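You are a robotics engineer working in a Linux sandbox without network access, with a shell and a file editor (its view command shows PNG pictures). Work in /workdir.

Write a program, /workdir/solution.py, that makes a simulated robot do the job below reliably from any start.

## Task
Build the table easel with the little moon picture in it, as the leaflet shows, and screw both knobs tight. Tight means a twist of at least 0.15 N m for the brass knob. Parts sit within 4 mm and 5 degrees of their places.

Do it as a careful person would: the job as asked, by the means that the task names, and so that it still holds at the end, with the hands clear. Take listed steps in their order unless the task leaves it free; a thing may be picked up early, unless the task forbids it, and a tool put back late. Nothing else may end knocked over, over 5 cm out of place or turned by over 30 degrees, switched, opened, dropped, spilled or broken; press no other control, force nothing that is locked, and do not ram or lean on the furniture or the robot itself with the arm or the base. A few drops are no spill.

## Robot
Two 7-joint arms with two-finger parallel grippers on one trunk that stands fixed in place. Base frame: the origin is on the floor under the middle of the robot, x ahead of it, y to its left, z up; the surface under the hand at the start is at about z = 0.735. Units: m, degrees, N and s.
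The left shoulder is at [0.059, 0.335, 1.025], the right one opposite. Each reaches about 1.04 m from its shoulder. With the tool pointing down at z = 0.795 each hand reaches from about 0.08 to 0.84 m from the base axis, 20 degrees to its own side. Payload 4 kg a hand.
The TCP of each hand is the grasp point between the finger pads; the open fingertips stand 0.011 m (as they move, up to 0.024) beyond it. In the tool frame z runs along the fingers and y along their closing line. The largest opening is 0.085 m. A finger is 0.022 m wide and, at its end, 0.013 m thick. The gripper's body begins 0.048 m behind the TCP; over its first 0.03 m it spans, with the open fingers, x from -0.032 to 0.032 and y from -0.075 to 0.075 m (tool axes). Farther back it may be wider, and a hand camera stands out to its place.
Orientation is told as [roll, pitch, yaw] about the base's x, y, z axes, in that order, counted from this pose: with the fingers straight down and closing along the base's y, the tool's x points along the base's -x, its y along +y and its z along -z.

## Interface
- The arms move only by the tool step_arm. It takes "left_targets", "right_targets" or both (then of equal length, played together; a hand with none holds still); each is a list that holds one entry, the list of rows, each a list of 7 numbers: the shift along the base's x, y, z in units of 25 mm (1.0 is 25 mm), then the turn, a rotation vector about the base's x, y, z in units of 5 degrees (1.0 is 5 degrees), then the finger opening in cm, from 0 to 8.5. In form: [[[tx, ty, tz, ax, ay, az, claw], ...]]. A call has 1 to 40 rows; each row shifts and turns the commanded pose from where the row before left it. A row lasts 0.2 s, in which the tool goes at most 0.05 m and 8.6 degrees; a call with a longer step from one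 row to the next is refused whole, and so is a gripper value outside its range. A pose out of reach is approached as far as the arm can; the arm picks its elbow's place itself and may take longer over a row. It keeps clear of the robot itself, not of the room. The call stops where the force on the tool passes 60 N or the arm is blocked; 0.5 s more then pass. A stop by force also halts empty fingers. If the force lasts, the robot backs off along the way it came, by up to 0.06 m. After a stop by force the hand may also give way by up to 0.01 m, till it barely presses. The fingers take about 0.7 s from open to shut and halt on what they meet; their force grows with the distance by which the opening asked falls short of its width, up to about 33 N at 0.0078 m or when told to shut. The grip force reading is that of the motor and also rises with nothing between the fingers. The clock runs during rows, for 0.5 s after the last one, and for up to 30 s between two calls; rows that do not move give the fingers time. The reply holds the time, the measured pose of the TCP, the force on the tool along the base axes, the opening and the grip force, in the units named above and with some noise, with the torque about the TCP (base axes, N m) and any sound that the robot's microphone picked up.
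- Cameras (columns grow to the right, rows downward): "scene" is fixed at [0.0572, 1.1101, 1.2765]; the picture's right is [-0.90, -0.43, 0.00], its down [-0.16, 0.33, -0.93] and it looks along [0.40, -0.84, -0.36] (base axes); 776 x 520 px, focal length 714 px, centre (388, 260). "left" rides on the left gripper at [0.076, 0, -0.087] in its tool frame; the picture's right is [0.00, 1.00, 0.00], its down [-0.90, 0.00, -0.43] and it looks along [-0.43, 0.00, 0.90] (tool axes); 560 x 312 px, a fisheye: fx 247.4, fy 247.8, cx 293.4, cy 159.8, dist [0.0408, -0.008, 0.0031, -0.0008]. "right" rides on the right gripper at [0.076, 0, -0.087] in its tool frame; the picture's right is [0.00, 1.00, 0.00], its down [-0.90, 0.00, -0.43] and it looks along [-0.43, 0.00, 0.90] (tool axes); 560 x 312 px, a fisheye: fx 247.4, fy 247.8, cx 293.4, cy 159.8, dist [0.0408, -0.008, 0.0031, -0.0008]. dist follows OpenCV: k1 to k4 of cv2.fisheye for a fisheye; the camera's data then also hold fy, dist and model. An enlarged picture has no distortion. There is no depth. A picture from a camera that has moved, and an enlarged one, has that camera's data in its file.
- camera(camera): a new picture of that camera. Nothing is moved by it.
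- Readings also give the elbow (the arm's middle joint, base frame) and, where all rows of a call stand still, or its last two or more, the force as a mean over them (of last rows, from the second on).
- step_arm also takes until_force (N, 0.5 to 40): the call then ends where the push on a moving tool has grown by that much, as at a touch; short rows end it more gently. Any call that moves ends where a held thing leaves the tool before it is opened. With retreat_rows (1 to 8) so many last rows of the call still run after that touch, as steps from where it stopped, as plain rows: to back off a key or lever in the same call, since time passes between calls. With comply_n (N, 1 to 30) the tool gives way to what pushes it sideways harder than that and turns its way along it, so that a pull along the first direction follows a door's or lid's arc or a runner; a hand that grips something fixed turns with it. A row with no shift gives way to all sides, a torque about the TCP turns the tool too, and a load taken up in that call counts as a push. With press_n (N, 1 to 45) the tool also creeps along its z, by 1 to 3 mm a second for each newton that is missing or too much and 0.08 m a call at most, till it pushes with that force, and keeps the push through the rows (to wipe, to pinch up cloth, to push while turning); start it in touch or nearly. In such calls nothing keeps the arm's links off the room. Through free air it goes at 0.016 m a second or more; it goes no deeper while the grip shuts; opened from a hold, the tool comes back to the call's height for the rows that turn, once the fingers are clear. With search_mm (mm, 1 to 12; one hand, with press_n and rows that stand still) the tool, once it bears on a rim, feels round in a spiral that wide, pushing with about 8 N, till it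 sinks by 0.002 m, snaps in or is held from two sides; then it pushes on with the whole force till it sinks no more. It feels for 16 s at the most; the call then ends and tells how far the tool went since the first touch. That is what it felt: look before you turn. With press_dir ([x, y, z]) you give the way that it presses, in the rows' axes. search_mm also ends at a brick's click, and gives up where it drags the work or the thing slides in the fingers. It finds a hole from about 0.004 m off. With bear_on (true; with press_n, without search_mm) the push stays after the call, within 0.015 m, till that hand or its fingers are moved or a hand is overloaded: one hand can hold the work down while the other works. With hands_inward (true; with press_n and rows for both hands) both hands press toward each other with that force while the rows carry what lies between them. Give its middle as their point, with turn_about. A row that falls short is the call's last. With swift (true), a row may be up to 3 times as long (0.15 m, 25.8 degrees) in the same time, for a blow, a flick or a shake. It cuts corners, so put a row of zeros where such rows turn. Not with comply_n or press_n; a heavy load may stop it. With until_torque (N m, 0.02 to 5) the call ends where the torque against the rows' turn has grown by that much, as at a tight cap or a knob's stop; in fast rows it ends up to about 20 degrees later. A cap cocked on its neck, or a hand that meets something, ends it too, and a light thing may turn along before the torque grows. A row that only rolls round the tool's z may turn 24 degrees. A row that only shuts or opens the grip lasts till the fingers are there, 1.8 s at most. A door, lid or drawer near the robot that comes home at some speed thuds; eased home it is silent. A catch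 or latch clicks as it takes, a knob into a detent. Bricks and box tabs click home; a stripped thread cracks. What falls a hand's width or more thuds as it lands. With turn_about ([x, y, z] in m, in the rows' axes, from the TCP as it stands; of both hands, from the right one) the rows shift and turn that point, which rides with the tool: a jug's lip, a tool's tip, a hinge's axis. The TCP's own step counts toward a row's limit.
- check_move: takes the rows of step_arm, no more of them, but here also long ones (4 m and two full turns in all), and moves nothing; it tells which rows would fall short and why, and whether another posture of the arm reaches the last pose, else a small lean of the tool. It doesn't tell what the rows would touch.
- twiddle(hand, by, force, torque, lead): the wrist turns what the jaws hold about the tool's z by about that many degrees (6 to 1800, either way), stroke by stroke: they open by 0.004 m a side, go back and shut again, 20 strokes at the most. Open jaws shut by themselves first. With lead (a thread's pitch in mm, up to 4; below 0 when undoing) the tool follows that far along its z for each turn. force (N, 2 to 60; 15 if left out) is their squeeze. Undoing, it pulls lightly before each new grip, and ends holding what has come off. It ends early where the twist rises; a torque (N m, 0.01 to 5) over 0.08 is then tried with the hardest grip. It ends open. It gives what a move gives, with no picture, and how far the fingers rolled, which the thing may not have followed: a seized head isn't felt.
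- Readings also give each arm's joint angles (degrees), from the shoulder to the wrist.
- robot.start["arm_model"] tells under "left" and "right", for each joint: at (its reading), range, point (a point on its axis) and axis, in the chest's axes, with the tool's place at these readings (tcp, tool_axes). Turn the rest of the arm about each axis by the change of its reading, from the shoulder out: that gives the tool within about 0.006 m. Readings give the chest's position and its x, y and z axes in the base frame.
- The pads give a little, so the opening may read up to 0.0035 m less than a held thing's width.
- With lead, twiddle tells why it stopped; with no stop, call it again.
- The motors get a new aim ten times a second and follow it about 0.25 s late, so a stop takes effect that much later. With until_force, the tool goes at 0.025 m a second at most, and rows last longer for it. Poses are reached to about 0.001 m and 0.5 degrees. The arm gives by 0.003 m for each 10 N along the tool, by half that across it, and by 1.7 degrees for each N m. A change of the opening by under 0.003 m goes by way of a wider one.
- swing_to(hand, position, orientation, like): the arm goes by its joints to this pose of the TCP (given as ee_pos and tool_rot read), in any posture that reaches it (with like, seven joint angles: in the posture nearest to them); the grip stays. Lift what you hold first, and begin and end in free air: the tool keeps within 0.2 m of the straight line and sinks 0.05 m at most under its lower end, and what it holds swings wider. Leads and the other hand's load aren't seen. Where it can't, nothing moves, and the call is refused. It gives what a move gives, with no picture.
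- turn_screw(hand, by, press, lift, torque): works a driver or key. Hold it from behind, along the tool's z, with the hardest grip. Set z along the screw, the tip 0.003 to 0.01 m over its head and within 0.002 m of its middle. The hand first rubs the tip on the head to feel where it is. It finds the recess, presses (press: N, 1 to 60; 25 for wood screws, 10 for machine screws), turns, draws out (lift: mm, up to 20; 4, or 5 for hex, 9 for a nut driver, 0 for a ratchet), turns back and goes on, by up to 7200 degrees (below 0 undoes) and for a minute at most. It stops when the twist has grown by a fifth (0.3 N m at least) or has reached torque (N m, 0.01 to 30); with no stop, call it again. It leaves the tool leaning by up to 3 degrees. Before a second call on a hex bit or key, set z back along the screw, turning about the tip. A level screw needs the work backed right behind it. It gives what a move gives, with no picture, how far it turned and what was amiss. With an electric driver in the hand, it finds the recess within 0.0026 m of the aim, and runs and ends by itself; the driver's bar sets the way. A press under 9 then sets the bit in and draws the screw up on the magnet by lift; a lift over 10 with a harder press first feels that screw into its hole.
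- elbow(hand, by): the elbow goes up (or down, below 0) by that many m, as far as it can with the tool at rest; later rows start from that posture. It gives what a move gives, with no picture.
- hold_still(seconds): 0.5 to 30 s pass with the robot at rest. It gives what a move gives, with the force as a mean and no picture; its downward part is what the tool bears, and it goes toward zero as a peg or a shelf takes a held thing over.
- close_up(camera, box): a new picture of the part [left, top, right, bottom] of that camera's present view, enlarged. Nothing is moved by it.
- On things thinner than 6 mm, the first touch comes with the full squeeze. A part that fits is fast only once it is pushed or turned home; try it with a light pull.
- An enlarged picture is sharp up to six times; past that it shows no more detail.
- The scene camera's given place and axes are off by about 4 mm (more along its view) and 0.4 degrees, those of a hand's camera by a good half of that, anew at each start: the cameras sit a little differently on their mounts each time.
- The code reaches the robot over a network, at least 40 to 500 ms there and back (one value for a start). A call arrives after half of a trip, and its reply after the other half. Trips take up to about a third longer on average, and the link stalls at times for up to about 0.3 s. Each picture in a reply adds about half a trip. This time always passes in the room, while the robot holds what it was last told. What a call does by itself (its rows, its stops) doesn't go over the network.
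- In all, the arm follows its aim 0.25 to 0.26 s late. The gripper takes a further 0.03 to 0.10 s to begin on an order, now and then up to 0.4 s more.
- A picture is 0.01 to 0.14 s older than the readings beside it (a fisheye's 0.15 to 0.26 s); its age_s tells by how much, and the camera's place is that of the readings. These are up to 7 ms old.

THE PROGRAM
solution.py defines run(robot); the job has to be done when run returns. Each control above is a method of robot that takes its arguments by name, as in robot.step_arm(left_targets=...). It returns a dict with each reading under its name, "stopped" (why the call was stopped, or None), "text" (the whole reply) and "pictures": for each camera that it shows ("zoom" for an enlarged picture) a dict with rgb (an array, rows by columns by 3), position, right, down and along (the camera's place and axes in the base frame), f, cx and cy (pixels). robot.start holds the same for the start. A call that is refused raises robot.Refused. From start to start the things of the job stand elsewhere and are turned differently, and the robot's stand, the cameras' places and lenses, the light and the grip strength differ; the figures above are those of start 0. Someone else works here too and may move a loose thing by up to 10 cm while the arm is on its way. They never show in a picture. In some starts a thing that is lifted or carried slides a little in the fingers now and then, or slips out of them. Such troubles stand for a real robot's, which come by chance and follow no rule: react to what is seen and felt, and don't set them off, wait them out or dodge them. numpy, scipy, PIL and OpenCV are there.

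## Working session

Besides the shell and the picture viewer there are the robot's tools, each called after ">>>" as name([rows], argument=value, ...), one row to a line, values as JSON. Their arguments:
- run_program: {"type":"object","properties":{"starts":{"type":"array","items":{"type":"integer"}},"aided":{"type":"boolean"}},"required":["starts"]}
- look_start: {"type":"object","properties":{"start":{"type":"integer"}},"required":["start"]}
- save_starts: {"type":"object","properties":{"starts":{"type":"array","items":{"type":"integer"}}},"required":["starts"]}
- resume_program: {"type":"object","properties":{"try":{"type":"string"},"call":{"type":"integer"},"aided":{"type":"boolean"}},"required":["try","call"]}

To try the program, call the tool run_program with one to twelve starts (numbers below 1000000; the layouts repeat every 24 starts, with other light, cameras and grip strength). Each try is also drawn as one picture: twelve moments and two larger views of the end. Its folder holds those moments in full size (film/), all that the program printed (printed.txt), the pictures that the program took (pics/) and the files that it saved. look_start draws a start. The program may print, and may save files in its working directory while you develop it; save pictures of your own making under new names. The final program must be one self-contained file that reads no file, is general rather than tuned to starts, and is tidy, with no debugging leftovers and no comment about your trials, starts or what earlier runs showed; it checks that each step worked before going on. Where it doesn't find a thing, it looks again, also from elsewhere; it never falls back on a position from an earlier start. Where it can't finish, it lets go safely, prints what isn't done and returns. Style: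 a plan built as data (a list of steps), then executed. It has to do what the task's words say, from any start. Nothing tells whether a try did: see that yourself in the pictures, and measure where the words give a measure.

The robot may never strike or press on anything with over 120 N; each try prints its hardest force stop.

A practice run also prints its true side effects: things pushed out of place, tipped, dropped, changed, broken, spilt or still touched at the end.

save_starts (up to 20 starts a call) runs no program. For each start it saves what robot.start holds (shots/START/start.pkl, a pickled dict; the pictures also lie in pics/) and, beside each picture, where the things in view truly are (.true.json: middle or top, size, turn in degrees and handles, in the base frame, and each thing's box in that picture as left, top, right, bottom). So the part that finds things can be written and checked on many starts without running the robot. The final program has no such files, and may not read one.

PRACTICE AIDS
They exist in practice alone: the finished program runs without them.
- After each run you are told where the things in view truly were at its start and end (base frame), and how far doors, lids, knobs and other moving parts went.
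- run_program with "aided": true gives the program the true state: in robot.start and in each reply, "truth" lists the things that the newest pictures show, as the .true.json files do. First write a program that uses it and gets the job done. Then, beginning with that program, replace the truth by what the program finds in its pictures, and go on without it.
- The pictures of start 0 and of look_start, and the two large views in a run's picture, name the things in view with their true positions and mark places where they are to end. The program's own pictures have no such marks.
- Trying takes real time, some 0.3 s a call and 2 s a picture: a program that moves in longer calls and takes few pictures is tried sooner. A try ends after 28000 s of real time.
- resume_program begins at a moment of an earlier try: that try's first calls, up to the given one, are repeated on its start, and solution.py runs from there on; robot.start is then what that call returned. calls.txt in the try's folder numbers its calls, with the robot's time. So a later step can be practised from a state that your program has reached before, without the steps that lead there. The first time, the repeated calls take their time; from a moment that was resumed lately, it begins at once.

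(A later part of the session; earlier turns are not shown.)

```bash
cd /workdir/dev; export OMP_NUM_THREADS=1; cat > z4.py <<'E'
from rl import *
w=checkpoint('044_start21',99)
p=w.one(BAR)
for pose,half in zip(w.room.poses,w.room.halves):
    g=BAR.boxes.at(p.pose).gap(Boxes([pose],[half]),0.05) 
    if half[0]<0.011: print(np.round(pose[:3,3]*1e3),np.round(half*1e3),round(g*1e3,1)) if pose[1,3]<0.42 else None
# contact pose
from scipy.spatial.transform import Rotation as R
for pos,rot in (((617.4, 252.9, 771.4),(-0.5,-24.7,-178)),((616.8, 252.1, 769.7),(-0.3,-24.3,-178.1)),((612, 253, 759),(-0.3,-25,-178.1))):
    tool=frame(np.array(pos)*MM,R.from_euler('xyz',rot,degrees=True).as_matrix())@DOWN
    for name,b in (('hand',HAND_BODY),('cam',CAMERA_BODY),('fing',finger_boxes(0.032))):
        print(name,[(q.shape.name,round(b.at(tool).gap(q.boxes(),0.1)*1e3,1)) for q in w.parts if b.at(tool).gap(q.boxes(),0.1)<0.04], 'room',round(b.at(tool).gap(w.room,0.1)*1e3,1))
E
python3 z4.py; cat ../src/50_handling.py
```

```text
[ 808. -372.  735.] [10. 10. 70.] 50.0
[ 828. -372.  735.] [10. 10. 40.] 50.0
[ 848. -372.  735.] [10. 10. 20.] 50.0
[ 808. -352.  735.] [10. 10. 70.] 50.0
[ 828. -352.  735.] [10. 10. 40.] 50.0
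[ 848. -352.  735.] [10. 10. 20.] 50.0
[ 508. -192.  735.] [10. 10. 20.] -7.9
hand [('base', np.float64(38.7)), ('picture', np.float64(12.3))] room 55.6
cam [('picture', np.float64(12.0))] room 67.7
fing [('mast', np.float64(8.8))] room 11.0
hand [('base', np.float64(37.5)), ('picture', np.float64(11.4))] room 54.4
cam [('picture', np.float64(12.7))] room 66.9
fing [('mast', np.float64(8.3))] room 9.4
hand [('base', np.float64(31.4)), ('picture', np.float64(-0.9)), ('mast', np.float64(29.6))] room 43.3
cam [('picture', np.float64(11.7))] room 54.7
fing [('mast', np.float64(8.6))] room -1.3
# ---------------------------------------------------------------- grips and carrying

Grip = namedtuple('Grip', 'pose width cost')
Hold = namedtuple('Hold', 'cost arm grip rise')
Move = namedtuple('Move', 'arm part grip rise target way place')
STAND_OFF = shift(z=-0.06)
LIFT = 0.012
GENTLE = 0.007
IN_HAND = (2, 0.8, 2, 0.5, 2, 0.5)
SQUARE_IN_HAND = (2, 0.4, 0.5, 0.02, 0.02, 0.02)
SMALL_SLIPS = [shift(x * MM, 0, z * MM) @ spin(Y, turn) for x, z, turn in (
    (0, 0, 0), (8, 0, 0), (-8, 0, 0), (0, 7, 0), (0, 0, 8), (0, 0, -8))]
WIDE_SLIPS = [shift(x * MM, 0, z * MM) @ about(0.015 * Z, spin(Y, turn))
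              for turn in (0, 9, -9, 18, -18, 27, -27, 36, -36) for x in (0, 8, -8, 16, -16) for z in (0, 7, 14)]


def pinches(floor, width, spots, turns, leans, low=0.002, beyond=0.007):
    """Grips in a part's frame. The fingertips end `low` over a floor frame, around a spot (x, y, cost) of it.

    At turn 0 they close along the floor's y, with the camera toward -x; a lean above 0 raises the camera.
    Leaning fingers reach up to `beyond` past the spot.
    """
    grips = []
    for (x, y, cost), turn, (rank, lean) in itertools.product(spots, turns, enumerate(leans)):
        tip = shift(-np.clip(lean * 0.0003, -beyond, beyond), 0, low + 0.011 * abs(np.sin(np.radians(lean))))
        pose = floor @ shift(x, y) @ spin(Z, turn) @ tip @ spin(Y, lean) @ DOWN @ shift(z=-fingertip(width))
        grips.append(Grip(pose, width, cost + 0.1 * rank))
    return grips


def slat_grips(tip, *sections):
    """Grips across a slat, whichever way up it lies; a section is (roll, middle, floor, width), in mm.

    Those at its tips come from the side, for where something overhangs it.
    """
    ways = ((MIDDLE + ENDS, BOTH_WAYS, (0, 15, -15, 30, -30, 45, 58)),
            ([(tip, 0, 1.8)], [0], (45, 58, 68)), ([(-tip, 0, 1.8)], [180], (45, 58, 68)))
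    return [grip for (roll, y, z, width), way in itertools.product(sections, ways)
            for grip in pinches(spin(X, roll) @ shift(0, y * MM, z * MM), width * MM, *way)]


def lip_grips(*lips):
    """Grips on a slat's narrow lip, for where there is no room beside it; a lip is (roll, middle, floor), in mm."""
    floors = [spin(X, roll) @ shift(0, y * MM, z * MM) for roll, y, z in lips]
    return [grip for floor in floors for grip in pinches(floor, 0.005, [(0, 0, 2)], BOTH_WAYS, (0,), low=0.0006)]


def knob_grips():
    """Grips for a knob that stands or lies, and slanting ones that turn it from the one way to the other."""
    on_side, on_dome = (inverse(rest) for _, rest in KNOB.rests[1:])
    grips = pinches(np.eye(4), KNOB_WIDTH, CENTRE, ALL_ROUND, (0, 20, -20, 35, -35, 50))
    grips += pinches(on_dome, KNOB_WIDTH, CENTRE, ALL_ROUND, (0,))
    for turn in ALL_ROUND:
        grips += pinches(spin(Z, turn) @ on_side, KNOB_WIDTH, [(0.006, 0, 0)], BOTH_WAYS, (0,))
    for floor, (leans, beyond) in itertools.product((shift(z=-KNOB_DROP), on_dome),
                                                    (((55, 62), 0.005), ((-35, -28), 0.002))):
        grips += pinches(floor, KNOB_WIDTH, [(0, 0, 0.3)], ALL_ROUND, leans, beyond=beyond)
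    return grips


BOTH_WAYS = (0, 180)
KNOB_WIDTH, KNOB_DROP = 0.0255, 0.004
CENTRE = [(0, 0, 0)]
MIDDLE = [(0, 0, 0), (0.02, 0, 0.2), (-0.02, 0, 0.2)]
ENDS = [(0.05, 0, 1), (-0.05, 0, 1)]
ALONG_MAST = [(0.1, 0, 0), (0.085, 0, 0.15), (0.12, 0, 0.15), (0.14, 0, 0.4), (0.07, 0, 0.5)]
MOUNTING_GRIPS = {
    MAST: pinches(inverse(MAST.rest), 0.014, ALONG_MAST, [180], (-25, -12, 0, 10))
    + pinches(inverse(MAST.rest), 0.014, ALONG_MAST, [0], (25, 12, 0, 40, -10)),
    LEDGE: pinches(shift(y=-0.0075), 0.043, CENTRE, BOTH_WAYS, (0,), low=0.0012),
    PICTURE: pinches(shift(z=0.086), 0.015, MIDDLE, BOTH_WAYS, (0, 15, -15)),
    BAR: pinches(shift(y=-0.0075), 0.043, MIDDLE, BOTH_WAYS, (0, 15, -15, 30, -30)),
    KNOB: pinches(np.eye(4), KNOB_WIDTH, CENTRE, ALL_ROUND, (0,)),
}
SHIFTING_GRIPS = {
    BASE: pinches(SEAT @ shift(z=-0.027), 0.034, CENTRE, BOTH_WAYS, (0, 20, -20)),
    MAST: pinches(inverse(MAST.rest), 0.014, [(x, 0, 9 * abs(x - 0.085)) for x in (0.085, 0.05, 0.12, 0.02, 0.145)],
                  BOTH_WAYS, (0, 25, -25, 50)),
    LEDGE: (slat_grips(0.08, (0, -7.5, 0, 43), (180, 7.5, -9, 43), (-90, -6, -8, 12), (90, 9, 7, 18))
            + lip_grips((0, -26.5, 12))),
    PICTURE: MOUNTING_GRIPS[PICTURE],
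    HOLDER: (pinches(np.eye(4), 0.08, [(0, -0.029, 0)], [-90], (50, 60))
             + pinches(np.eye(4), 0.08, [(0, -0.029, 0.1)], [90], (-30, -22, -38))),
    BAR: (slat_grips(0.065, (0, -7.5, 0, 43), (180, 7.5, -18, 43), (-90, -9, -8, 18), (90, 9, 7, 18))
          + lip_grips((180, 26.5, -6), (180, -11.5, -6))),
    KNOB: knob_grips(),
}
FOOT_GRIPS = pinches(np.eye(4), 0.026, [(x, y, 0) for x in (-0.066, 0.066) for y in (0.066, -0.036)], (90, -90),
                     (0, 20, -20, 35, -35, 50), low=0.0015, beyond=0.004)


def picking(part_pose, grip, rise):
    pick = part_pose @ grip.pose
    return [pick @ STAND_OFF, pick, *(change @ pick for change in rise)]


def placing(target, grip, way):
    put = target @ grip.pose
    return [target @ shift(*offset) @ grip.pose for offset in way] + [put, put @ STAND_OFF]


def room_to_open(arm, grip, poses, obstacles):
    """How wide the fingers have room to open at all of these poses; 0 if there is no room or no reach."""
    if all(arm.strain(pose) < np.inf for pose in poses):
        for opening in (min(OPEN, grip.width + 0.018), min(OPEN, grip.width + 0.008)):
            hand = hand_boxes(opening) + finger_boxes(grip.width)
            if all(hand.at(pose).gap(obstacles, 0.01) > 0.4 * MM for pose in poses):
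                return opening
    return 0


def lifting(work, part, height):
    """The changes of pose by which a part is taken up.

    One that lies under the leaning easel is drawn out; one that has caught on its way in is levelled and drawn off.
    """
    base = work.one(BASE)
    if caught_at(work, part.shape, part.pose) is None:
        rise = shift(z=height if part.carrier or part.shape.lies_flat(part.pose) else 0.04)
        behind = not part.rides(base) and apply(inverse(base.pose), part.middle)[1] > 0.02
        if behind and part.boxes().at(shift(z=0.12)).gap(work.load(base).at(base.pose)) < MARGIN:
            return [rise, shift(*base.pose[:3, 1] * 0.04) @ rise]
        return [rise]
    seat, axis = base.pose @ SEAT, part.pose[:3, 2]
    up = seat[:3, 2]
    level = shift(*up * MAST_X[1] * np.linalg.norm(cross(axis, up))) @ about(part.middle, tipping(axis, up))
    fitting = FITTINGS[part.shape]
    rest = fitting.places[0][2, 3] + fitting.way[0][2] - (inverse(seat) @ level @ part.pose)[2, 3]
    return [level, shift(*up * max(rest, LIFT)) @ level]


def holds(work, part, grips, height=LIFT):
    """The ways to take hold of a part and lift it, the best first; none if something lies on it."""
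    load, rise, found = work.load(part), lifting(work, part, height), []
    lying, raised = (load.at(shift(z=up) @ part.pose).gap(work.solids(part)) for up in (0, min(height, 0.008)))
    if part.carrier is None and caught_at(work, part.shape, part.pose) is None and raised < min(lying, 0) - 2 * MM:
        return found
    for arm in work.arms:
        obstacles = work.obstacles(arm, part)
        for grip in grips:
            picks = picking(part.pose, grip, rise)
            opening = room_to_open(arm, grip, picks, obstacles)
            if opening and hand_boxes(opening).at(grip.pose).gap(load) > 0:
                cost = (grip.cost + 0.3 * (opening < min(OPEN, grip.width + 0.01)) + max(map(arm.strain, picks))
                        + distance(arm.pose, picks[1]) + angle_between(arm.pose, picks[1]) / 900)
                found.append(Hold(cost, arm, grip, rise))
    return sorted(found, key=lambda hold: hold.cost)


def shifting_holds(work, part):
    """The ways to take hold of a part in order to set it down elsewhere; if need be, with the fingertips alone."""
    grips = SHIFTING_GRIPS[part.shape]
    return first(holds(work, part, [grip._replace(pose=grip.pose @ shift(z=-back)) for grip in grips])
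                 for back in (0, 0.005)) or []


def choose_move(work, part, ways_to_hold, targets, way, place=None, suits=lambda target: True):
    """The easiest way to carry a part to one of the targets, rehearsed from end to end, or None."""
    obstacles, options = {arm: work.obstacles(arm, part) for arm in work.arms}, []
    for (cost, arm, grip, rise), target in itertools.product(ways_to_hold, targets):
        cost += max(map(arm.strain, placing(target, grip, way))) + angle_between(part.pose, target) / 400
        if cost < np.inf:
            options.append((cost, Move(arm, part, grip, rise, target, way, place)))
    roomy = (move for _, move in sorted(options, key=lambda option: option[0])
             if room_to_open(move.arm, move.grip, placing(move.target, move.grip, way), obstacles[move.arm]))
    return first(move for move in itertools.islice(roomy, 16)
                 if suits(move.target) and rehearse_move(move, work.load(part), obstacles[move.arm]))


def rehearse_move(move, load, obstacles):
    arm, hand = move.arm, hand_boxes(move.grip.width)
    picks, puts = picking(move.part.pose, move.grip, move.rise), placing(move.target, move.grip, move.way)

    def straight(joints, poses):
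        path = [pose for a, b in zip(poses, poses[1:]) for pose in glide(a, b)]
        return rehearse(arm, joints, path, hand, obstacles, 0)

    found = route(arm, arm.pose, arm.joints, picks[0], hand_boxes(OPEN), obstacles + load.at(move.part.pose))
    joints = found and straight(found[1], picks)
    laden = hand + load.at(inverse(move.grip.pose))
    found = joints is not None and route(arm, picks[-1], joints, puts[0], laden, obstacles)
    return bool(found) and straight(found[1], puts) is not None


def free_sites(work, part, stance, turns):
    """Poses on the table where a part would rest clear of everything; near, roomy ones in easy reach first."""
    load, others = work.load(part), work.solids(part) + work.room.at(shift(z=-0.02))
    if work.holder_home is not None and part.shape is not HOLDER:
        others += HOLDER.boxes.at(work.holder_home)
    here, options, taken = apply(stance, part.shape.middle) * (1, 1, 0) + TABLE_Z * Z, [], []
    spots = table_grid(((work.edge + 0.03, work.edge + 0.32), (-0.4, 0.45)), 0.02, 0).reshape(-1, 3)
    for spot, (rank, turn) in itertools.product(spots, enumerate(turns)):
        pose = frame(spot) @ spin(Z, turn) @ frame(-here) @ stance
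        gap = load.at(pose).gap(others, 0.06)
        if gap > 0.007 and work.on_table(load.at(pose)):
            slack = work.arm_at(spot[1]).slack(frame(spot + 0.12 * Z) @ DOWN)
            cost = np.linalg.norm(spot - here) + 0.1 * rank / len(turns) - 1.5 * gap + 4 * max(0.0, 0.03 - slack)
            options.append((cost, pose))
    for _, pose in sorted(options, key=lambda option: option[0]):
        apart = max(0.025, 0.3 * distance(pose, stance))
        if all(distance(pose, other) > apart or angle_between(pose, other) > 10 for other in (part.pose, *taken)):
            taken.append(pose)
            yield pose


def choose_carry(work, part, site, ways_to_hold=None):
    """A move that stands a loose part at a site on the table, or None."""
    ways_to_hold = ways_to_hold or shifting_holds(work, part)
    return choose_move(work, part, ways_to_hold, [site], [LIFT * site[2, :3]])


def choose_shift(work, part, suits, turns=None):
    """A move that stands a loose part at some free site where `suits()` holds, or None."""
    def suitable(site):
        with part.supposed_at(site):
            return suits()

    turns = turns or {HOLDER: [0, 15, -15], KNOB: [0, 90]}.get(part.shape, [0, 45, -45, 90, -90, 180])
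    ways_to_hold = shifting_holds(work, part)
    sites = free_sites(work, part, part.shape.laid(part.pose)[1], turns) if ways_to_hold else ()
    sites = filter(suitable, itertools.islice(sites, 100))
    return first(choose_carry(work, part, site, ways_to_hold) for site in itertools.islice(sites, 12))


def tumbles(work, part):
    """The ways to hold a part and turn it a quarter nearer to its usual rest, each with the pose that it then has."""
    turns = part.shape.laid(part.pose)[0]
    for hold, quarter in itertools.product(shifting_holds(work, part), (90, -90)):
        fewer, stance = part.shape.laid(part.pose @ hold.grip.pose @ spin(Y, quarter) @ inverse(hold.grip.pose))
        if fewer < turns and (stance @ hold.grip.pose)[2, 2] < -0.4:
            yield hold, shift(z=KNOB_DROP * (part.shape is KNOB and not fewer)) @ stance


def choose_righting(work, part):
    """A move that brings a part which has fallen over nearer to its usual rest, or None."""
    def leads_on(site):
        with part.supposed_at(site):
            return part.shape.laid(site)[0] == 0 or first(tumbles(work, part))

    def tumble(hold, stance):
        sites = list(itertools.islice(free_sites(work, part, stance, ALL_ROUND), 240))
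        return choose_move(work, part, [hold], sites, [LIFT * stance[2, :3]], suits=leads_on)

    return (first(itertools.starmap(tumble, itertools.islice(tumbles(work, part), 8)))
            or choose_shift(work, part, lambda: first(tumbles(work, part))))


def make_room(work, wanted, bystanders):
    """A move that takes one of these parts out of the way of a wanted move; that move itself if none is in its way."""
    arm, load = wanted.arm, work.load(wanted.part)
    poses = picking(wanted.part.pose, wanted.grip, wanted.rise) + placing(wanted.target, wanted.grip, wanted.way)
    needed = Boxes.join(hand_boxes(OPEN).at(pose) for pose in poses) + load.at(wanted.target)

    def spares(part):
        with work.without([other for other in bystanders if other is not part]):
            obstacles = work.obstacles(arm, wanted.part)
        return (work.load(part).at(part.pose).gap(load.at(wanted.target)) > 0.007
                and room_to_open(arm, wanted.grip, poses, obstacles) and rehearse_move(wanted, load, obstacles))

    in_the_way = [part for part in bystanders if not spares(part)]
    return first(choose_shift(work, part, lambda: part.boxes().gap(needed) > 0.025 and spares(part))
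                 for part in in_the_way) if in_the_way else wanted


def choose_clearing(work, subject, choose):
    """A move that sets aside a part which keeps `choose` from finding a move for the subject, or None."""
    bystanders = sorted((part for part in work.loose() if not subject.rides(part)),
                        key=lambda part: part.boxes().gap(subject.boxes(), 0.3) + 0.2 * (part.shape is HOLDER))
    for count in range(1, len(bystanders) + 1):
        with work.without(bystanders[:count]):
            wanted = choose()
        if wanted:
            return make_room(work, wanted, bystanders[:count])
    return None


def choose_slide(work, suits):
    """A move that slides the easel by one of its feet, along an arc, to a site where `suits()` holds; or None."""
    base = work.one(BASE)
    easel, ways_to_hold = work.load(base).at(base.pose), holds(work, base, FOOT_GRIPS, 0.0)
    around = [part.boxes() for part in work.parts if not part.rides(base)] + [work.room.at(shift(z=-0.008))]
    margins = [min(0.004, easel.gap(thing) - MM) for thing in around]

    def slide_to(site):
        whole_way = logm(site @ inverse(base.pose)).real
        arc = [expm(share * whole_way) for share in np.linspace(0, 1, 11)[1:]]
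        if not work.on_table(easel.at(arc[-1])) or any(
                easel.at(change).gap(thing) < margin for change in arc for thing, margin in zip(around, margins)):
            return None
        move = choose_move(work, base, [hold._replace(rise=arc) for hold in ways_to_hold], [site], [])
        with base.supposed_at(site):
            return move and suits() and move

    stance = BASE.laid(base.pose)[1]
    roomy = itertools.islice(free_sites(work, base, stance, (0, 30, -30, 60, -60, 90, -90)), 300)
    near = (frame(apply(spin(Z, angle), way * MM * X)) @ stance for way in (35, 22, 14) for angle in ALL_ROUND)
    sites = itertools.chain(roomy, near) if ways_to_hold else ()
    return first(slide_to(shift(z=0.5 * MM) @ site) for site in sites)


def lies_elsewhere(work, part, views, spread, pivot=None):
    """Whether the views show plainly that a long part is somewhere else along its own length than was thought."""
    def rated(slide):
        pose = fit(shape, part.pose @ frame(slide * shape.lengthwise), views, screens, spread, pivot, MEDIUM)
        return support(shape, pose, views, screens, 0.8)

    if part.shape not in (MAST, LEDGE, PICTURE, BAR):
        return False
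    shape, screens = work.whole(part), work.screens(part)
    evidence, share = rated(0)
    return share < 0.35 or max(rated(side * cm / 100)[0] for side in (-1, 1) for cm in range(2, 10)) > evidence + 6


def check_way_round(work, part, views):
    """A long part looks much the same end for end: see that it is not the other way round than was thought."""
    def rated(pose):
        pose = fit(part.shape, pose, views, screens, (2, 2, 2, 1, 1, 1), windows=MEDIUM)
        return support(part.shape, pose, views, screens, 0.8)[0]

    screens, along = work.screens(part), part.pose[:3, :3] @ part.shape.lengthwise
    other_way = about(part.middle, frame(axes=rodrigues(np.pi * unit(cross(cross(along, Z), along))))) @ part.pose
    if part.shape in (MAST, LEDGE, BAR) and rated(other_way) > rated(part.pose) + 4:
        part.pose = other_way
        raise Trouble(f'the {part.shape.name} is the other way round')


def check_loose(work, part, views, spread):
    """Fit a part that is about to be gripped; it counts as lost if it is not about where it was."""
    picture = work.one(PICTURE)
    if part is picture:
        seen = work.refit(part, views, (6, 6, 0.3, 3, 0.1, 4), part.pose, windows=COARSE[1:])
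    else:
        seen = work.refit(part, views, spread, windows=MEDIUM)
    seen = seen and not lies_elsewhere(work, part, views, spread)
    if not seen and picture.carrier is part and work.refit(picture, views, spread, windows=MEDIUM):
        find_holder(work, views)
    elif not seen:
        part.lost = True
        raise Trouble(f'the {part.shape.name} is no longer where it was')


def find_in_hand(work, arm, views):
    """Measure how the held part sits in the fingers, also if it has slid far; 0 if that is not plain to see."""
    part = work.held(arm)
    if part.shape is KNOB:
        views = views[:1]
        share = work.refit(part, views, SQUARE_IN_HAND, arm.pose, windows=FINE)
        if share > 0.82:
            return share
    share = work.refit(part, views, IN_HAND, arm.pose, SMALL_SLIPS, MEDIUM)
    return share if share > 0.7 else work.refit(part, views, IN_HAND, arm.pose, WIDE_SLIPS, MEDIUM) or share


def pick_up(work, move):
    """Look at the part from near by, grip it and lift it."""
    arm, part, grip = move.arm, move.part, move.grip
    riders = [other for other in work.parts if other.rides(part)]
    work.aim(arm, riders, 0.26, (10, 25, 40), like=part.pose @ grip.pose)
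    whole_view = work.picture(arm, riders)
    check_loose(work, part, [whole_view], (6, 6, 0.05, 0.02, 0.02, 4))
    work.go(arm, part.pose @ grip.pose @ STAND_OFF)
    near_view = work.picture(arm, riders)
    check_loose(work, part, [near_view], (1.5, 1.5, 0.05, 0.02, 0.02, 0.7))
    check_way_round(work, part, [whole_view, near_view])
    if part.shape is HOLDER and work.holder_home is None:
        work.holder_home = part.pose
    pick = part.pose @ grip.pose
    opening = room_to_open(arm, grip, [pick], work.obstacles(arm, part))
    if not opening:
        raise Trouble(f'there is no room to grip the {part.shape.name}')
    work.set_claw(arm, opening)
    work.settle(arm, pick @ shift(z=-0.035))
    blocked = work.feel(arm, pick, 6) > 3 * MM
    if not blocked:
        work.set_claw(arm, GENTLE if part.shape is PICTURE else 0.0)
    miss = (inverse(arm.pose) @ pick)[:3, 3] * (1, 0, 1)
    part.origin = part.pose, part.carrier, grip
    part.put(arm.pose @ frame(miss) @ inverse(grip.pose), arm)
    if (blocked or not 0.6 * grip.width < arm.width < grip.width + 2 * MM
            or lies_elsewhere(work, part, [work.picture(arm, [part])], IN_HAND, arm.pose)):
        part.put(*part.origin[:2])
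        part.lost = True
        for either in work.arms:
            either.missed.append(pick)
        open_and_leave(work, arm, opening)
        raise Trouble(f'the fingers did not close on the {part.shape.name} as they should')
    work.gripped[arm] = arm.width
    stops = [arm.aim, *(change @ arm.aim for change in move.rise)]
    work.drive(arm, [pose for a, b in zip(stops, stops[1:]) for pose in glide(a, b, step=0.012, angle=1.5)], rest=0)


def open_and_leave(work, arm, opening):
    """Ease off, open the fingers and draw the hand back."""
    work.drive(arm, [arm.pose], rest=0)
    work.set_claw(arm, opening)
    work.drive(arm, glide(arm.aim, arm.aim @ STAND_OFF, step=0.015))


def release(work, arm, grip, carrier=None):
    opening = room_to_open(arm, grip, [arm.pose], work.obstacles(arm)) or min(OPEN, grip.width + 0.008)
    work.let_go(arm, carrier)
    open_and_leave(work, arm, opening)


def set_down(work, arm, grip, site, height=LIFT, carrier=None):
    """Stand the held part at a site, coming from so high above it and allowing for how it sits in the fingers."""
    part = work.held(arm)
    held_as, hover = part.local, shift(z=height) @ site
    work.go(arm, hover @ inverse(held_as))
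    find_in_hand(work, arm, [work.picture(arm, [part])])
    if part.shape.near(part.local, held_as, 3 * MM, 2.5):
        part.local = held_as
    elif found := work.way(arm, hover @ inverse(part.local)):
        work.travel(arm, found[0])
    put = shift(z=-height) @ arm.aim
    if not work.feel(arm, shift(z=0.005) @ put, 3):
        work.feel(arm, shift(z=-0.003) @ put, 2, pace=0.001)
    release(work, arm, grip, carrier)
    part.pose = site if carrier else part.shape.laid(site)[1]


def put_back(work, arm):
    """Return the held part to where it was taken from; if that is no free place on the table, to one that is."""
    part = work.held(arm)
    origin, carrier, grip = part.origin
    if part.shape is PICTURE:
        return set_down(work, arm, grip, origin, 0.04, carrier)
    stance, obstacles = part.shape.laid(origin)[1], work.obstacles(arm)
    free = part.shape.lies_flat(origin) and work.load(part).at(origin).gap(work.solids(part)) > -MM
    elsewhere = itertools.islice(free_sites(work, part, stance, ALL_ROUND), 240)
    for site in itertools.chain([stance] if free else [], elsewhere):
        hover = shift(z=LIFT) @ site @ inverse(part.local)
        if room_to_open(arm, grip, [hover, hover @ STAND_OFF], obstacles) and work.way(arm, hover):
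            return set_down(work, arm, grip, site)
    raise Trouble(f'there is no place to put the {part.shape.name} down')


def carry(work, move):
    """Set a part elsewhere, or slide it there if the move has no way down; what leaned on it is then to be sought."""
    part, load = move.part, work.load(move.part).at(move.part.pose)
    leaning = [other for other in work.loose() if other is not part and other.boxes().gap(load) < 3 * MM]
    pick_up(work, move)
    if move.way:
        set_down(work, move.arm, move.grip, move.target)
    else:
        release(work, move.arm, move.grip)
        part.pose = part.shape.laid(part.pose)[1]
    for other in leaning:
        other.lost = True
```

```bash
cd /workdir/dev; head -40 ph.py; ls ../shots | head -30; cat lib.py | head -60
```

```text
import re,sys,glob
for f in sorted(sum((glob.glob(f'/workdir/runs/{g}/trace.txt') for g in sys.argv[2:]),[])):
    part=None; out=''
    for l in open(f):
        if 'MOVE' in l:
            part=l.split()[1]
            if part==sys.argv[1] and 'mount' in l: out+='\n     '
        if part!=sys.argv[1]: continue
        m=re.search(r'^(\d+) .* ([LR]) n\d+ p(\[.*?\]) r(\[.*?\]) F(\[.*?\]) T(\[.*?\]) w([\d.]+)',l)
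        if m and re.search('push_home|start_thread',l):
            k='SEARCH' if 'search_mm' in l else 'press' if 'press_n' in l else 'f' if 'until_force' in l else 'm'
            out+=' %s:%s%s%.0f'%(m[1],k,'!' if 'touch]' in l else '',eval(m[3])[2])
            if k=='SEARCH': out+=str(re.findall(r'first touch: (\[.*?\])',l))
        if ' sits ' in l: out+=' '+l.strip()[5:70]
        if 'TROUBLE' in l: out+=' '+l[3:45].strip()
    print(f.split('/')[-2],out)
0
1
10
11
12
13
14
15
16
17
18
19
2
3
4
5
6
7
8
9
import glob,sys,time,pickle
sys.path.insert(0,'/workdir/dev')
exec(compile(''.join(open(f).read() for f in sorted(glob.glob('/workdir/src/*.py'))),'/tmp/all.py','exec'))
open('/tmp/all.py','w').write(''.join(open(f).read() for f in sorted(glob.glob('/workdir/src/*.py'))))
np.set_printoptions(suppress=True,linewidth=200,precision=3)
def overlay(view,items,sc=1.0,blockers=Boxes()):
    im=np.ascontiguousarray((255*(view.image/255.)**.75).astype(np.uint8)[...,::-1]); im=cv2.resize(im,None,fx=sc,fy=sc)
    for shape,pose in items:
        if pose is None: continue
        p,al,m,w=match(shape,pose,view,blockers,2.4)
        for u,mm,ww in zip((view.project(p)+.5)*sc-.5,m,w):
            cv2.circle(im,(int(u[0]*16),int(u[1]*16)),18,(255,0,0) if ww>.5 and abs(mm)<1.2 else (0,0,255),-1,cv2.LINE_AA,4)
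    return im
def sheet(ims,cols,out='/tmp/m.png'):
    ims=list(ims)
    while len(ims)%cols: ims.append(ims[0]*0)
    cv2.imwrite(out,np.vstack([np.hstack(ims[i:i+cols]) for i in range(0,len(ims),cols)]))
```

View /workdir/runs/044_start21/film.png

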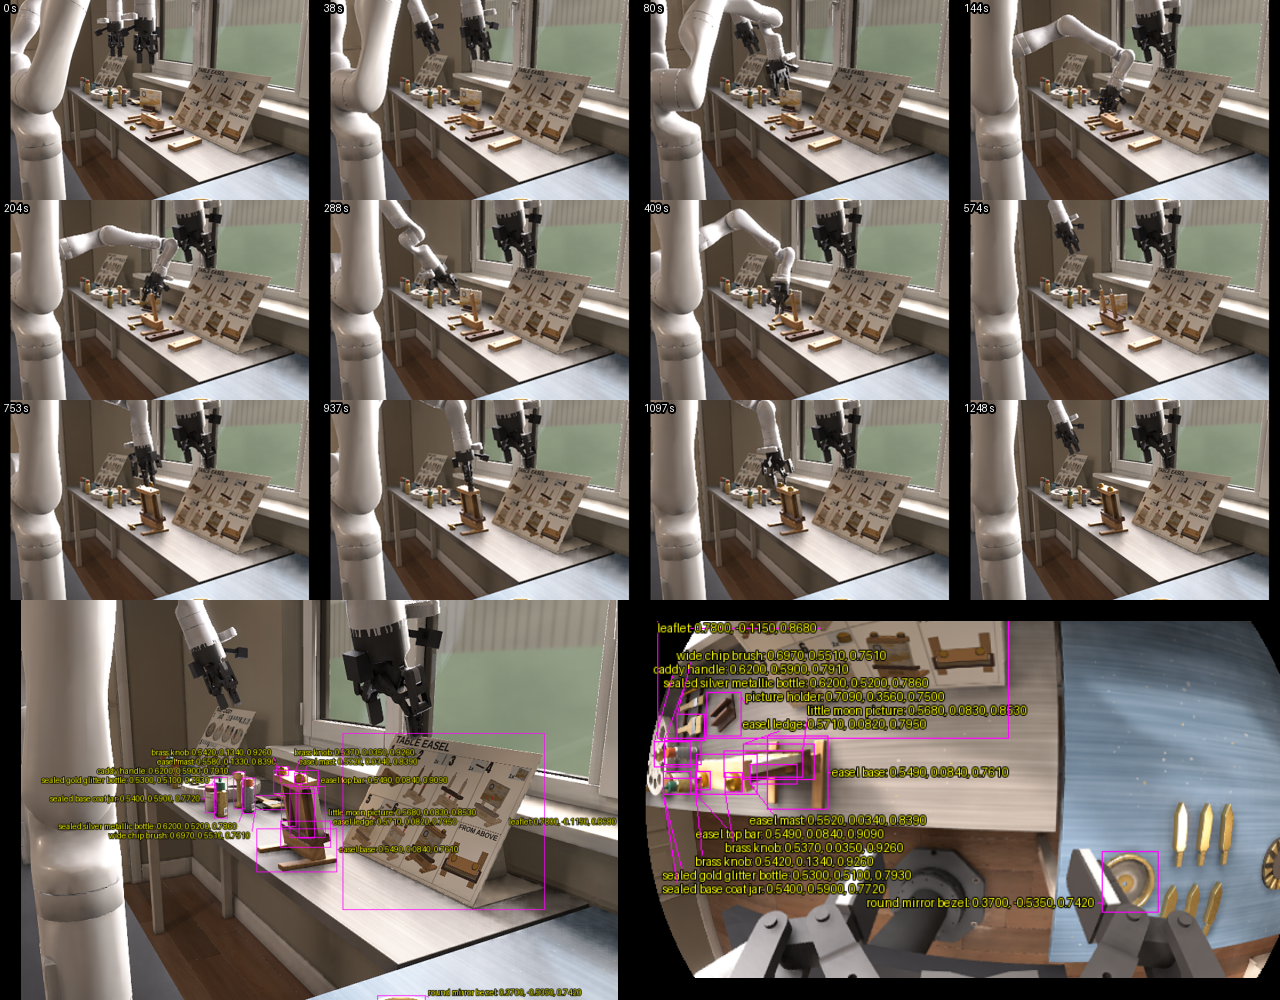

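```bash
cd /workdir/dev; export OMP_NUM_THREADS=1; cat > z5.py <<'E'
from lib import *
ims=[]
for s in (0,3,7):
    st=pickle.load(open(f'../shots/{s}/start.pkl','rb')); pic=st['pictures']['scene']
    v=View(pic,np.zeros(6),Boxes())
    a=Arm('left',st); c=v.project(apply(a.pose,np.array([[0.02,0,-0.11]])))[0]
    sc=6; x0,y0=int(c[0]-50),int(max(0,c[1]-60))
    im=np.ascontiguousarray((255*(pic['rgb'][y0:y0+130,x0:x0+100,::-1]/255.)**.5).astype(np.uint8)); im=cv2.resize(im,None,fx=sc,fy=sc,interpolation=cv2.INTER_CUBIC)
    for b,col in ((HAND_BODY,(0,0,255)),(CAMERA_BODY,(0,255,0))):
        for cs in b.at(a.pose).corners():
            px=(v.project(cs)+.5-(x0,y0))*sc
            for i in range(8):
                for k in (1,2,4):
                    if i<i^k: cv2.line(im,tuple(px[i].astype(int)),tuple(px[i^k].astype(int)),col,1,cv2.LINE_AA)
    ims.append(cv2.resize(im,(600,780)))
sheet(ims,3,'/tmp/m.png')
E
python3 z5.py; grep -l "169" *.py | head
```

```text
final_v9.py
u6.py
```

View /tmp/m.png

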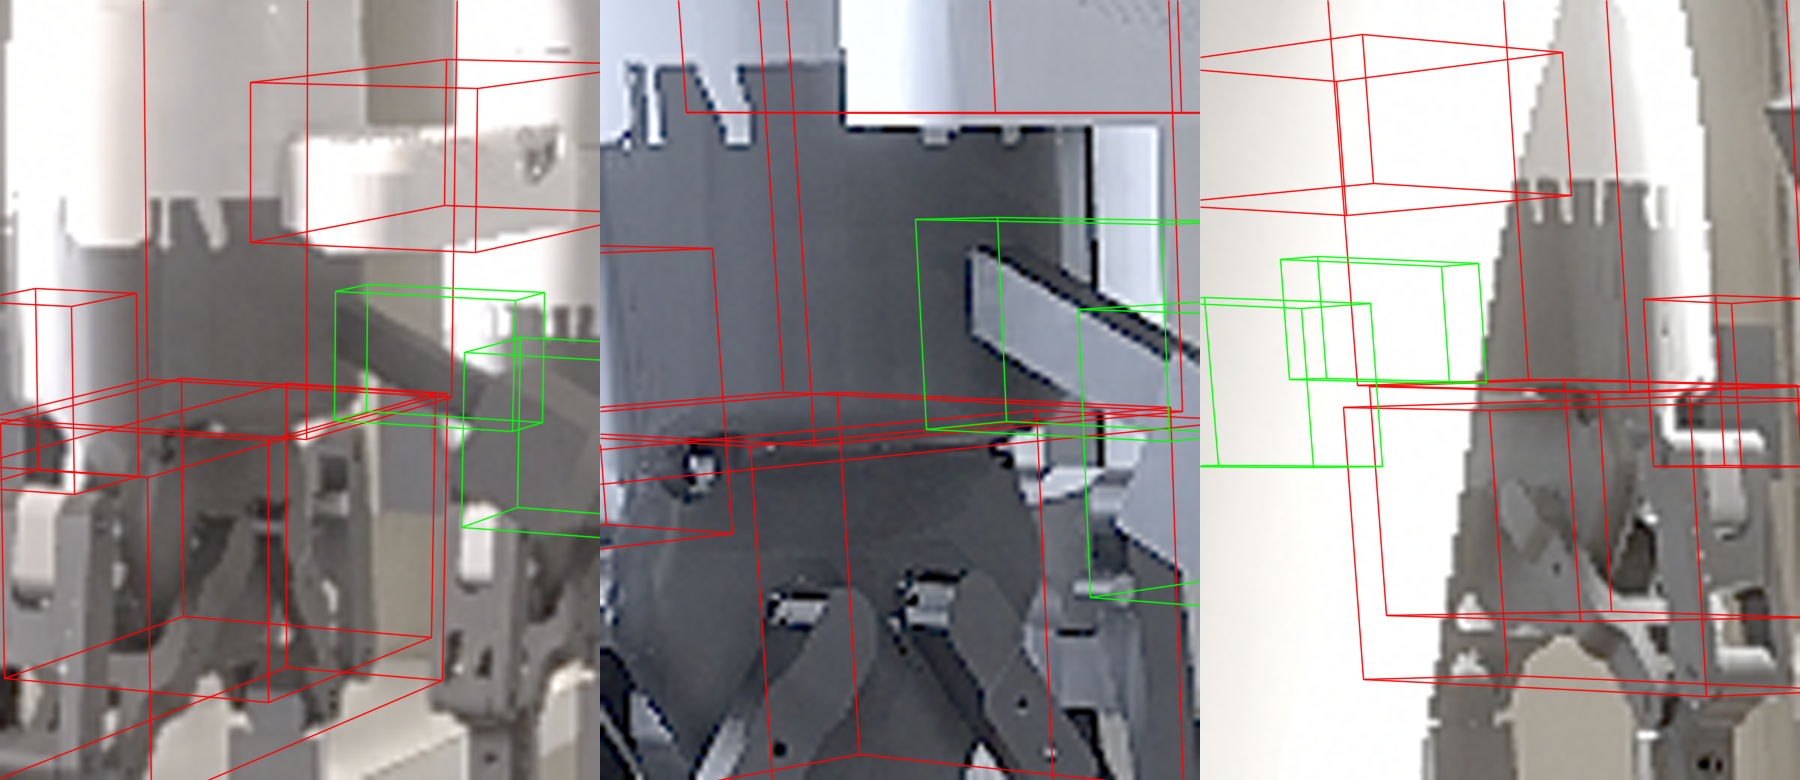

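```bash
cd /workdir/dev; export OMP_NUM_THREADS=1; cat > z6.py <<'E'
from rl import *
w=checkpoint('044_start21',99)
from scipy.spatial.transform import Rotation as R
pic=w.one(PICTURE)
for pos,rot in (((617.4, 252.9, 771.4),(-0.5,-24.7,-178)),((616.8, 252.1, 769.7),(-0.3,-24.3,-178.1)),((615.9, 253.0, 769.6),(-0.1,-24.6,-178.1))):
    tool=frame(np.array(pos)*MM,R.from_euler('xyz',rot,degrees=True).as_matrix())@DOWN
    c=pic.boxes().corners()[0]; c=c[c[:,2]>0.8]
    print(np.round(apply(inverse(tool),c)*1e3,1))
E
python3 z6.py; cd ../runs; grep -H "touch\]  <.*pick_up/feel" 0[34]*/trace.txt | cut -c1-200 | tail -40; grep -c "did not close" 0[34]*/printed.txt | grep -v ":0"
```

```text
[[  24.3 -169.   -99.5]
 [  37.2 -174.  -105.4]
 [  68.6  -27.4 -121.2]
 [  81.5  -32.3 -127. ]]
[[  24.6 -169.6 -101.6]
 [  37.5 -174.5 -107.4]
 [  69.3  -27.9 -122.6]
 [  82.2  -32.9 -128.4]]
[[  24.8 -168.3 -102.8]
 [  37.7 -173.2 -108.7]
 [  69.4  -26.6 -123.5]
 [  82.3  -31.5 -129.4]]
030_start79/trace.txt:179 t338.2 step_arm {'until_force': 6}  R n7 p[586.2, -159.0, 765.5] r[0.2, 0.0, -172.2] F[-0.8, 0.1, 0.9] T[-0.06, 0.03, 0.0] w61.3 STOP[row 7 (right hand): touch]  <mount/pick_
040_start27/trace.txt:59 t140.7 step_arm {'until_force': 6}  R n8 p[514.4, 104.7, 773.5] r[0.4, 11.5, -6.0] F[-0.3, -0.6, 1.0] T[-0.05, -0.01, 0.0] w32.3 STOP[row 8 (right hand): touch]  <mount/pick_u
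040_start29/trace.txt:275 t554.3 step_arm {'until_force': 6}  L n8 p[558.4, 279.6, 862.0] r[-0.4, -31.4, 102.4] F[0.1, 0.6, 0.3] T[0.0, 0.01, 0.02] w60.7 STOP[row 8 (left hand): touch]  <carry/pick_up
040_start29/trace.txt:316 t714.4 step_arm {'until_force': 6}  R n8 p[560.9, 276.6, 863.2] r[-0.3, -31.6, 102.4] F[0.0, -0.1, 1.1] T[-0.06, -0.01, -0.01] w61.1 STOP[row 8 (right hand): touch]  <carry/p
040_start29/trace.txt:355 t874.1 step_arm {'until_force': 6}  L n8 p[558.4, 280.8, 862.2] r[-0.3, -31.5, 101.5] F[-0.3, 0.5, 2.0] T[-0.08, -0.02, 0.01] w60.6 STOP[row 8 (left hand): touch]  <carry/pic
040_start32/trace.txt:228 t428.5 step_arm {'until_force': 6}  R n7 p[494.0, -219.5, 785.3] r[19.7, -0.3, -172.8] F[0.0, 0.2, 1.2] T[0.04, -0.05, 0.02] w23.2 STOP[row 7 (right hand): touch]  <carry/pic
041_start107/trace.txt:219 t479.7 step_arm {'until_force': 6}  R n8 p[565.0, -160.3, 765.4] r[-0.1, -0.2, 175.8] F[-0.4, -0.4, -0.4] T[0.02, 0.01, 0.01] w60.9 STOP[row 8 (right hand): touch]  <mount/p
044_start21/trace.txt:111 t209.5 step_arm {'until_force': 6}  L n8 p[617.4, 252.9, 771.4] r[-0.5, -24.7, -178.0] F[0.0, -0.3, 0.8] T[0.07, -0.12, -0.02] w31.5 STOP[row 8 (left hand): touch]  <mount/pi
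044_start21/trace.txt:152 t306.8 step_arm {'until_force': 6}  L n8 p[616.8, 252.1, 769.7] r[-0.3, -24.3, -178.1] F[1.1, -0.1, 0.6] T[0.07, -0.06, -0.04] w32.4 STOP[row 8 (left hand): touch]  <mount/pi
030_start79/printed.txt:1
037_start76/printed.txt:1
040_start24/printed.txt:1
040_start27/printed.txt:1
040_start29/printed.txt:3
040_start35/printed.txt:1
041_start107/printed.txt:1
041_start109/printed.txt:1
041_start97/printed.txt:1
041_start98/printed.txt:1
042_start121/printed.txt:1
042_start122/printed.txt:1
043_start21/printed.txt:2
044_start21/printed.txt:2
```

```bash
cd /workdir/dev; export OMP_NUM_THREADS=1; cat kclu.py; cat > z7.py <<'E'
from rl import *
import re
for d in sorted(glob.glob('/workdir/runs/04[1-4]_start*')):
    cps=sorted(int(re.findall(r'cp(\d+)',f)[0]) for f in glob.glob(d+'/cp*.pkl'))
    if len(cps)<3: continue
    r=d.split('/')[-1]; w=checkpoint(r,cps[2])
    cols=[(p[:3,3],h) for p,h in zip(w.room.poses,w.room.halves) if h[0]<0.011 and h[1]<0.011]
    xy=np.array([c[0][:2] for c in cols])
    lone=[(int((c[0]-w.edge)*1e3),int(c[1]*1e3),int(h[2]*1e3),round(float(Boxes([frame(c)],[h]).gap(w.solids(),0.1)*1e3))) for c,h in cols if (np.linalg.norm(xy-c[:2],axis=1)<0.03).sum()<=2 and c[0]-w.edge<0.33 and abs(c[1])<0.45]
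    print(r,len(cols),lone)
E
python3 z7.py
```

```text
from kcp import *
import pickle as pk
RUNS=sorted(glob.glob('/workdir/runs/04[01]_*'))
for k in map(int,sys.argv[1:]):
    d=RUNS[k]; r=os.path.basename(d)
    cps=sorted(int(os.path.basename(f)[2:-4]) for f in glob.glob(d+'/cp*.pkl'))
    w=from_cp(r,cps[2]); V=rl.views(r); vs=[rl.mkview(V[k],w.arms[V[k]['arm']=='right'].mount) for k in sorted(V) if k<=cps[2] and not V[k]['parts']]
    w.room = TABLE.boxes.at(on_table(w.edge, 0, 0)) + w.leaflet.grown(0.004)+clutter(vs,w.solids()+w.leaflet,((w.edge + 0.005, w.edge + 0.435), (-0.8, 0.9)))
    print(r,len(w.room.poses),end=' '); go_on(w)
041_start100 40 [(312, 407, 39, 100), (312, 447, 59, 100)]
041_start101 90 []
041_start102 97 []
041_start103 65 []
041_start104 63 []
041_start107 73 []
041_start108 89 []
041_start109 78 []
041_start111 83 []
041_start97 29 []
041_start98 33 []
041_start99 72 []
042_start120 95 []
042_start121 94 []
042_start122 63 []
042_start123 77 []
042_start124 64 []
042_start125 101 []
042_start126 106 []
042_start127 78 []
042_start128 89 []
042_start131 107 []
042_start132 103 []
042_start133 72 []
044_start21 86 [(52, -192, 19, -8)]
```

```bash
cd /workdir; export OMP_NUM_THREADS=1; cat > /tmp/e.py <<'E'
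import sys; sys.path.insert(0,'dev'); from sub import sub
sub('src/60_finding.py',"""    taken = work.room.at(shift(z=-0.005)) + ruled_out
""","""    room = work.room.at(shift(z=-0.005))
""")
sub('src/60_finding.py',"""        return (apply(pose, shape.edges[:, 0])[:, 2].min() > lowest and has_room(shape, pose, taken)
                and (rests or caught_at(work, shape, pose) is not None))
""","""        free = has_room(shape, pose, ruled_out + work.leaflet) and not room.contain(apply(pose, shape.core)).any()
        return (free and apply(pose, shape.edges[:, 0])[:, 2].min() > lowest
                and (rests or caught_at(work, shape, pose) is not None))
""")
sub('src/30_arms.py',"(30, 78, -48, 48, -169, -139)","(30, 78, -48, 48, -169, -122)")
E
python3 /tmp/e.py; cd dev; python3 z3.py 344; cat kall.sh; cat ../src/10_geometry.py | sed -n 1,200p
```

```text
(577.3 -161.0 735.0 | 0.0 -0.0 9.2)
room gap -0.007870430282204787 screens gap 0.029970740662671885
(577.6 -160.7 734.5 | 0.0 -0.1 9.3) [(np.float64(32.76854737790167), np.float64(0.9181221053985953)), (np.float64(49.35441741205461), np.float64(0.890664441179059)), (np.float64(32.528630867417256), np.float64(0.7960492645469921))] (np.float64(114.65159565737342), np.float64(0.8654043320919327))
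(577.6 -160.7 734.5 | 0.0 -0.2 9.4)
#!/bin/bash
export OMP_NUM_THREADS=1 OPENBLAS_NUM_THREADS=1
cd /workdir/dev; echo "${@:2}" | tr ' ' '\n' | xargs -P2 -I{} timeout ${TMO:-150} python3 $1 {} 2>&1 | cut -c1-330
"""Build the table easel with the moon picture in it and screw both knobs tight.

The hand cameras find every part by fitting its edges; each move is simulated for reach and
clearance before it is made. PLAN, at the end of the file, lists the steps.
Units are metres, degrees and newtons; a pose is a 4 x 4 matrix in the base frame.
"""
import copy
import functools
import itertools
from collections import Counter, namedtuple
from contextlib import contextmanager

import cv2
import numpy as np
from scipy.linalg import expm, logm
from scipy.spatial.transform import Rotation

MM = 0.001
X, Y, Z = np.eye(3)
TABLE_Z = 0.735


class Trouble(Exception):
    """A step did not work out; it may be tried again."""


def first(results):
    """The first result that is one, or None."""
    return next(filter(None, results), None)


# ---------------------------------------------------------------- geometry

def unit(v):
    return v / (np.linalg.norm(v, axis=-1, keepdims=True) + 1e-12)


def cross(a, b):
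    return a[..., [1, 2, 0]] * b[..., [2, 0, 1]] - a[..., [2, 0, 1]] * b[..., [1, 2, 0]]


def wrap(angle):
    return (angle + 180.0) % 360.0 - 180.0


def rodrigues(vector):
    return cv2.Rodrigues(np.asarray(vector, float))[0]


def rotation_vector(matrix):
    return Rotation.from_matrix(matrix[:3, :3]).as_rotvec()


def frame(position=(0, 0, 0), axes=None):
    pose = np.eye(4)
    pose[:3, 3] = position
    if axes is not None:
        pose[:3, :3] = axes
    return pose


def shift(x=0.0, y=0.0, z=0.0):
    return frame((x, y, z))


def spin(axis, angle):
    return frame(axes=rodrigues(np.radians(angle) * axis))


def inverse(pose):
    return frame(-pose[:3, 3] @ pose[:3, :3], pose[:3, :3].T)


def apply(pose, points):
    return np.asarray(points) @ pose[:3, :3].T + pose[:3, 3]


def on_table(x, y, yaw):
    return shift(x, y, TABLE_Z) @ spin(Z, yaw)


def heading(direction):
    return np.degrees(np.arctan2(direction[1], direction[0]))


def distance(a, b):
    return np.linalg.norm(a[:3, 3] - b[:3, 3])


def angle_between(a, b):
    return np.degrees(np.arccos(np.clip(((a[:3, :3] * b[:3, :3]).sum() - 1) / 2, -1, 1)))


def tilt_between(a, b):
    """The angle between two directions."""
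    return np.degrees(np.arccos(np.clip(a @ b, -1, 1)))


def about(point, change):
    """The same change of pose, with its turn made about a point."""
    return frame(point) @ change @ frame(-np.asarray(point))


def tipping(a, b):
    """The least turn that brings one direction onto another."""
    return spin(unit(cross(a, b)), tilt_between(a, b))


class Boxes:
    """A set of oriented boxes, for clearance and for lines of sight."""

    def __init__(self, poses=(), halves=()):
        self.poses = np.reshape(np.asarray(poses, float), (-1, 4, 4))
        self.halves = np.reshape(np.asarray(halves, float), (-1, 3))

    @classmethod
    def spans(cls, *spans):
        """Boxes along the axes, each given as (x0, x1, y0, y1, z0, z1) in mm."""
        ends = np.reshape(np.array(spans, float), (-1, 3, 2)) * MM
        return cls([frame(middle) for middle in ends.mean(2)], np.abs(ends[..., 1] - ends[..., 0]) / 2)

    @classmethod
    def join(cls, sets):
        sets = [cls(), *sets]
        return cls(np.concatenate([s.poses for s in sets]), np.concatenate([s.halves for s in sets]))

    def __add__(self, other):
        return Boxes.join([self, other])

    def at(self, pose):
        return Boxes(pose @ self.poses, self.halves)

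    def grown(self, by):
        return Boxes(self.poses, np.maximum(self.halves + by, 1e-5))

    def corners(self):
        signs = np.array(list(itertools.product((-1, 1), repeat=3)))
        local = signs * self.halves[:, None]
        return local @ self.poses[:, :3, :3].transpose(0, 2, 1) + self.poses[:, None, :3, 3]

    def gap(self, other, enough=0.05):
        """The least separation of the two sets, below 0 where they overlap, at most `enough`."""
        offset = self.poses[None, :, :3, 3] - other.poses[:, None, :3, 3]
        outside = np.maximum(np.abs(offset @ other.poses[:, :3, :3]) - other.halves[:, None], 0)
        j, i = np.nonzero(outside ** 2 @ np.ones(3) < (np.linalg.norm(self.halves, axis=1) + enough) ** 2)
        if not len(i):
            return enough
        a, b = self.poses[i, :3, :3].transpose(0, 2, 1), other.poses[j, :3, :3].transpose(0, 2, 1)
        crossed = cross(a[:, :, None], b[:, None]).reshape(-1, 9, 3)
        crossed = np.where(np.linalg.norm(crossed, axis=2, keepdims=True) > 1e-3, unit(crossed), a[:, :1])
        axes = np.concatenate([a, b, crossed], axis=1).transpose(0, 2, 1)
        apart = (np.abs(offset[j, i][:, None] @ axes) - self.halves[i][:, None] @ np.abs(a @ axes)
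                 - other.halves[j][:, None] @ np.abs(b @ axes))
        return min(enough, apart[:, 0].max(1).min())

    def contain(self, points):
        local = (points[None] - self.poses[:, None, :3, 3]) @ self.poses[:, :3, :3]
        return (np.abs(local) < self.halves[:, None]).all(2).any(0)

    def hide(self, points, eye):
        """For each point, whether a box lies between it and the eye."""
        axes = self.poses[:, :3, :3]
        start = (points[None] - self.poses[:, None, :3, 3]) @ axes
        way = (eye - points)[None] @ axes + 1e-12
        low, high = (-self.halves[:, None] - start) / way, (self.halves[:, None] - start) / way
        enter, leave = np.minimum(low, high).max(2), np.maximum(low, high).min(2)
        return ((enter < leave) & (leave > 0) & (enter < 1)).any(0)
```

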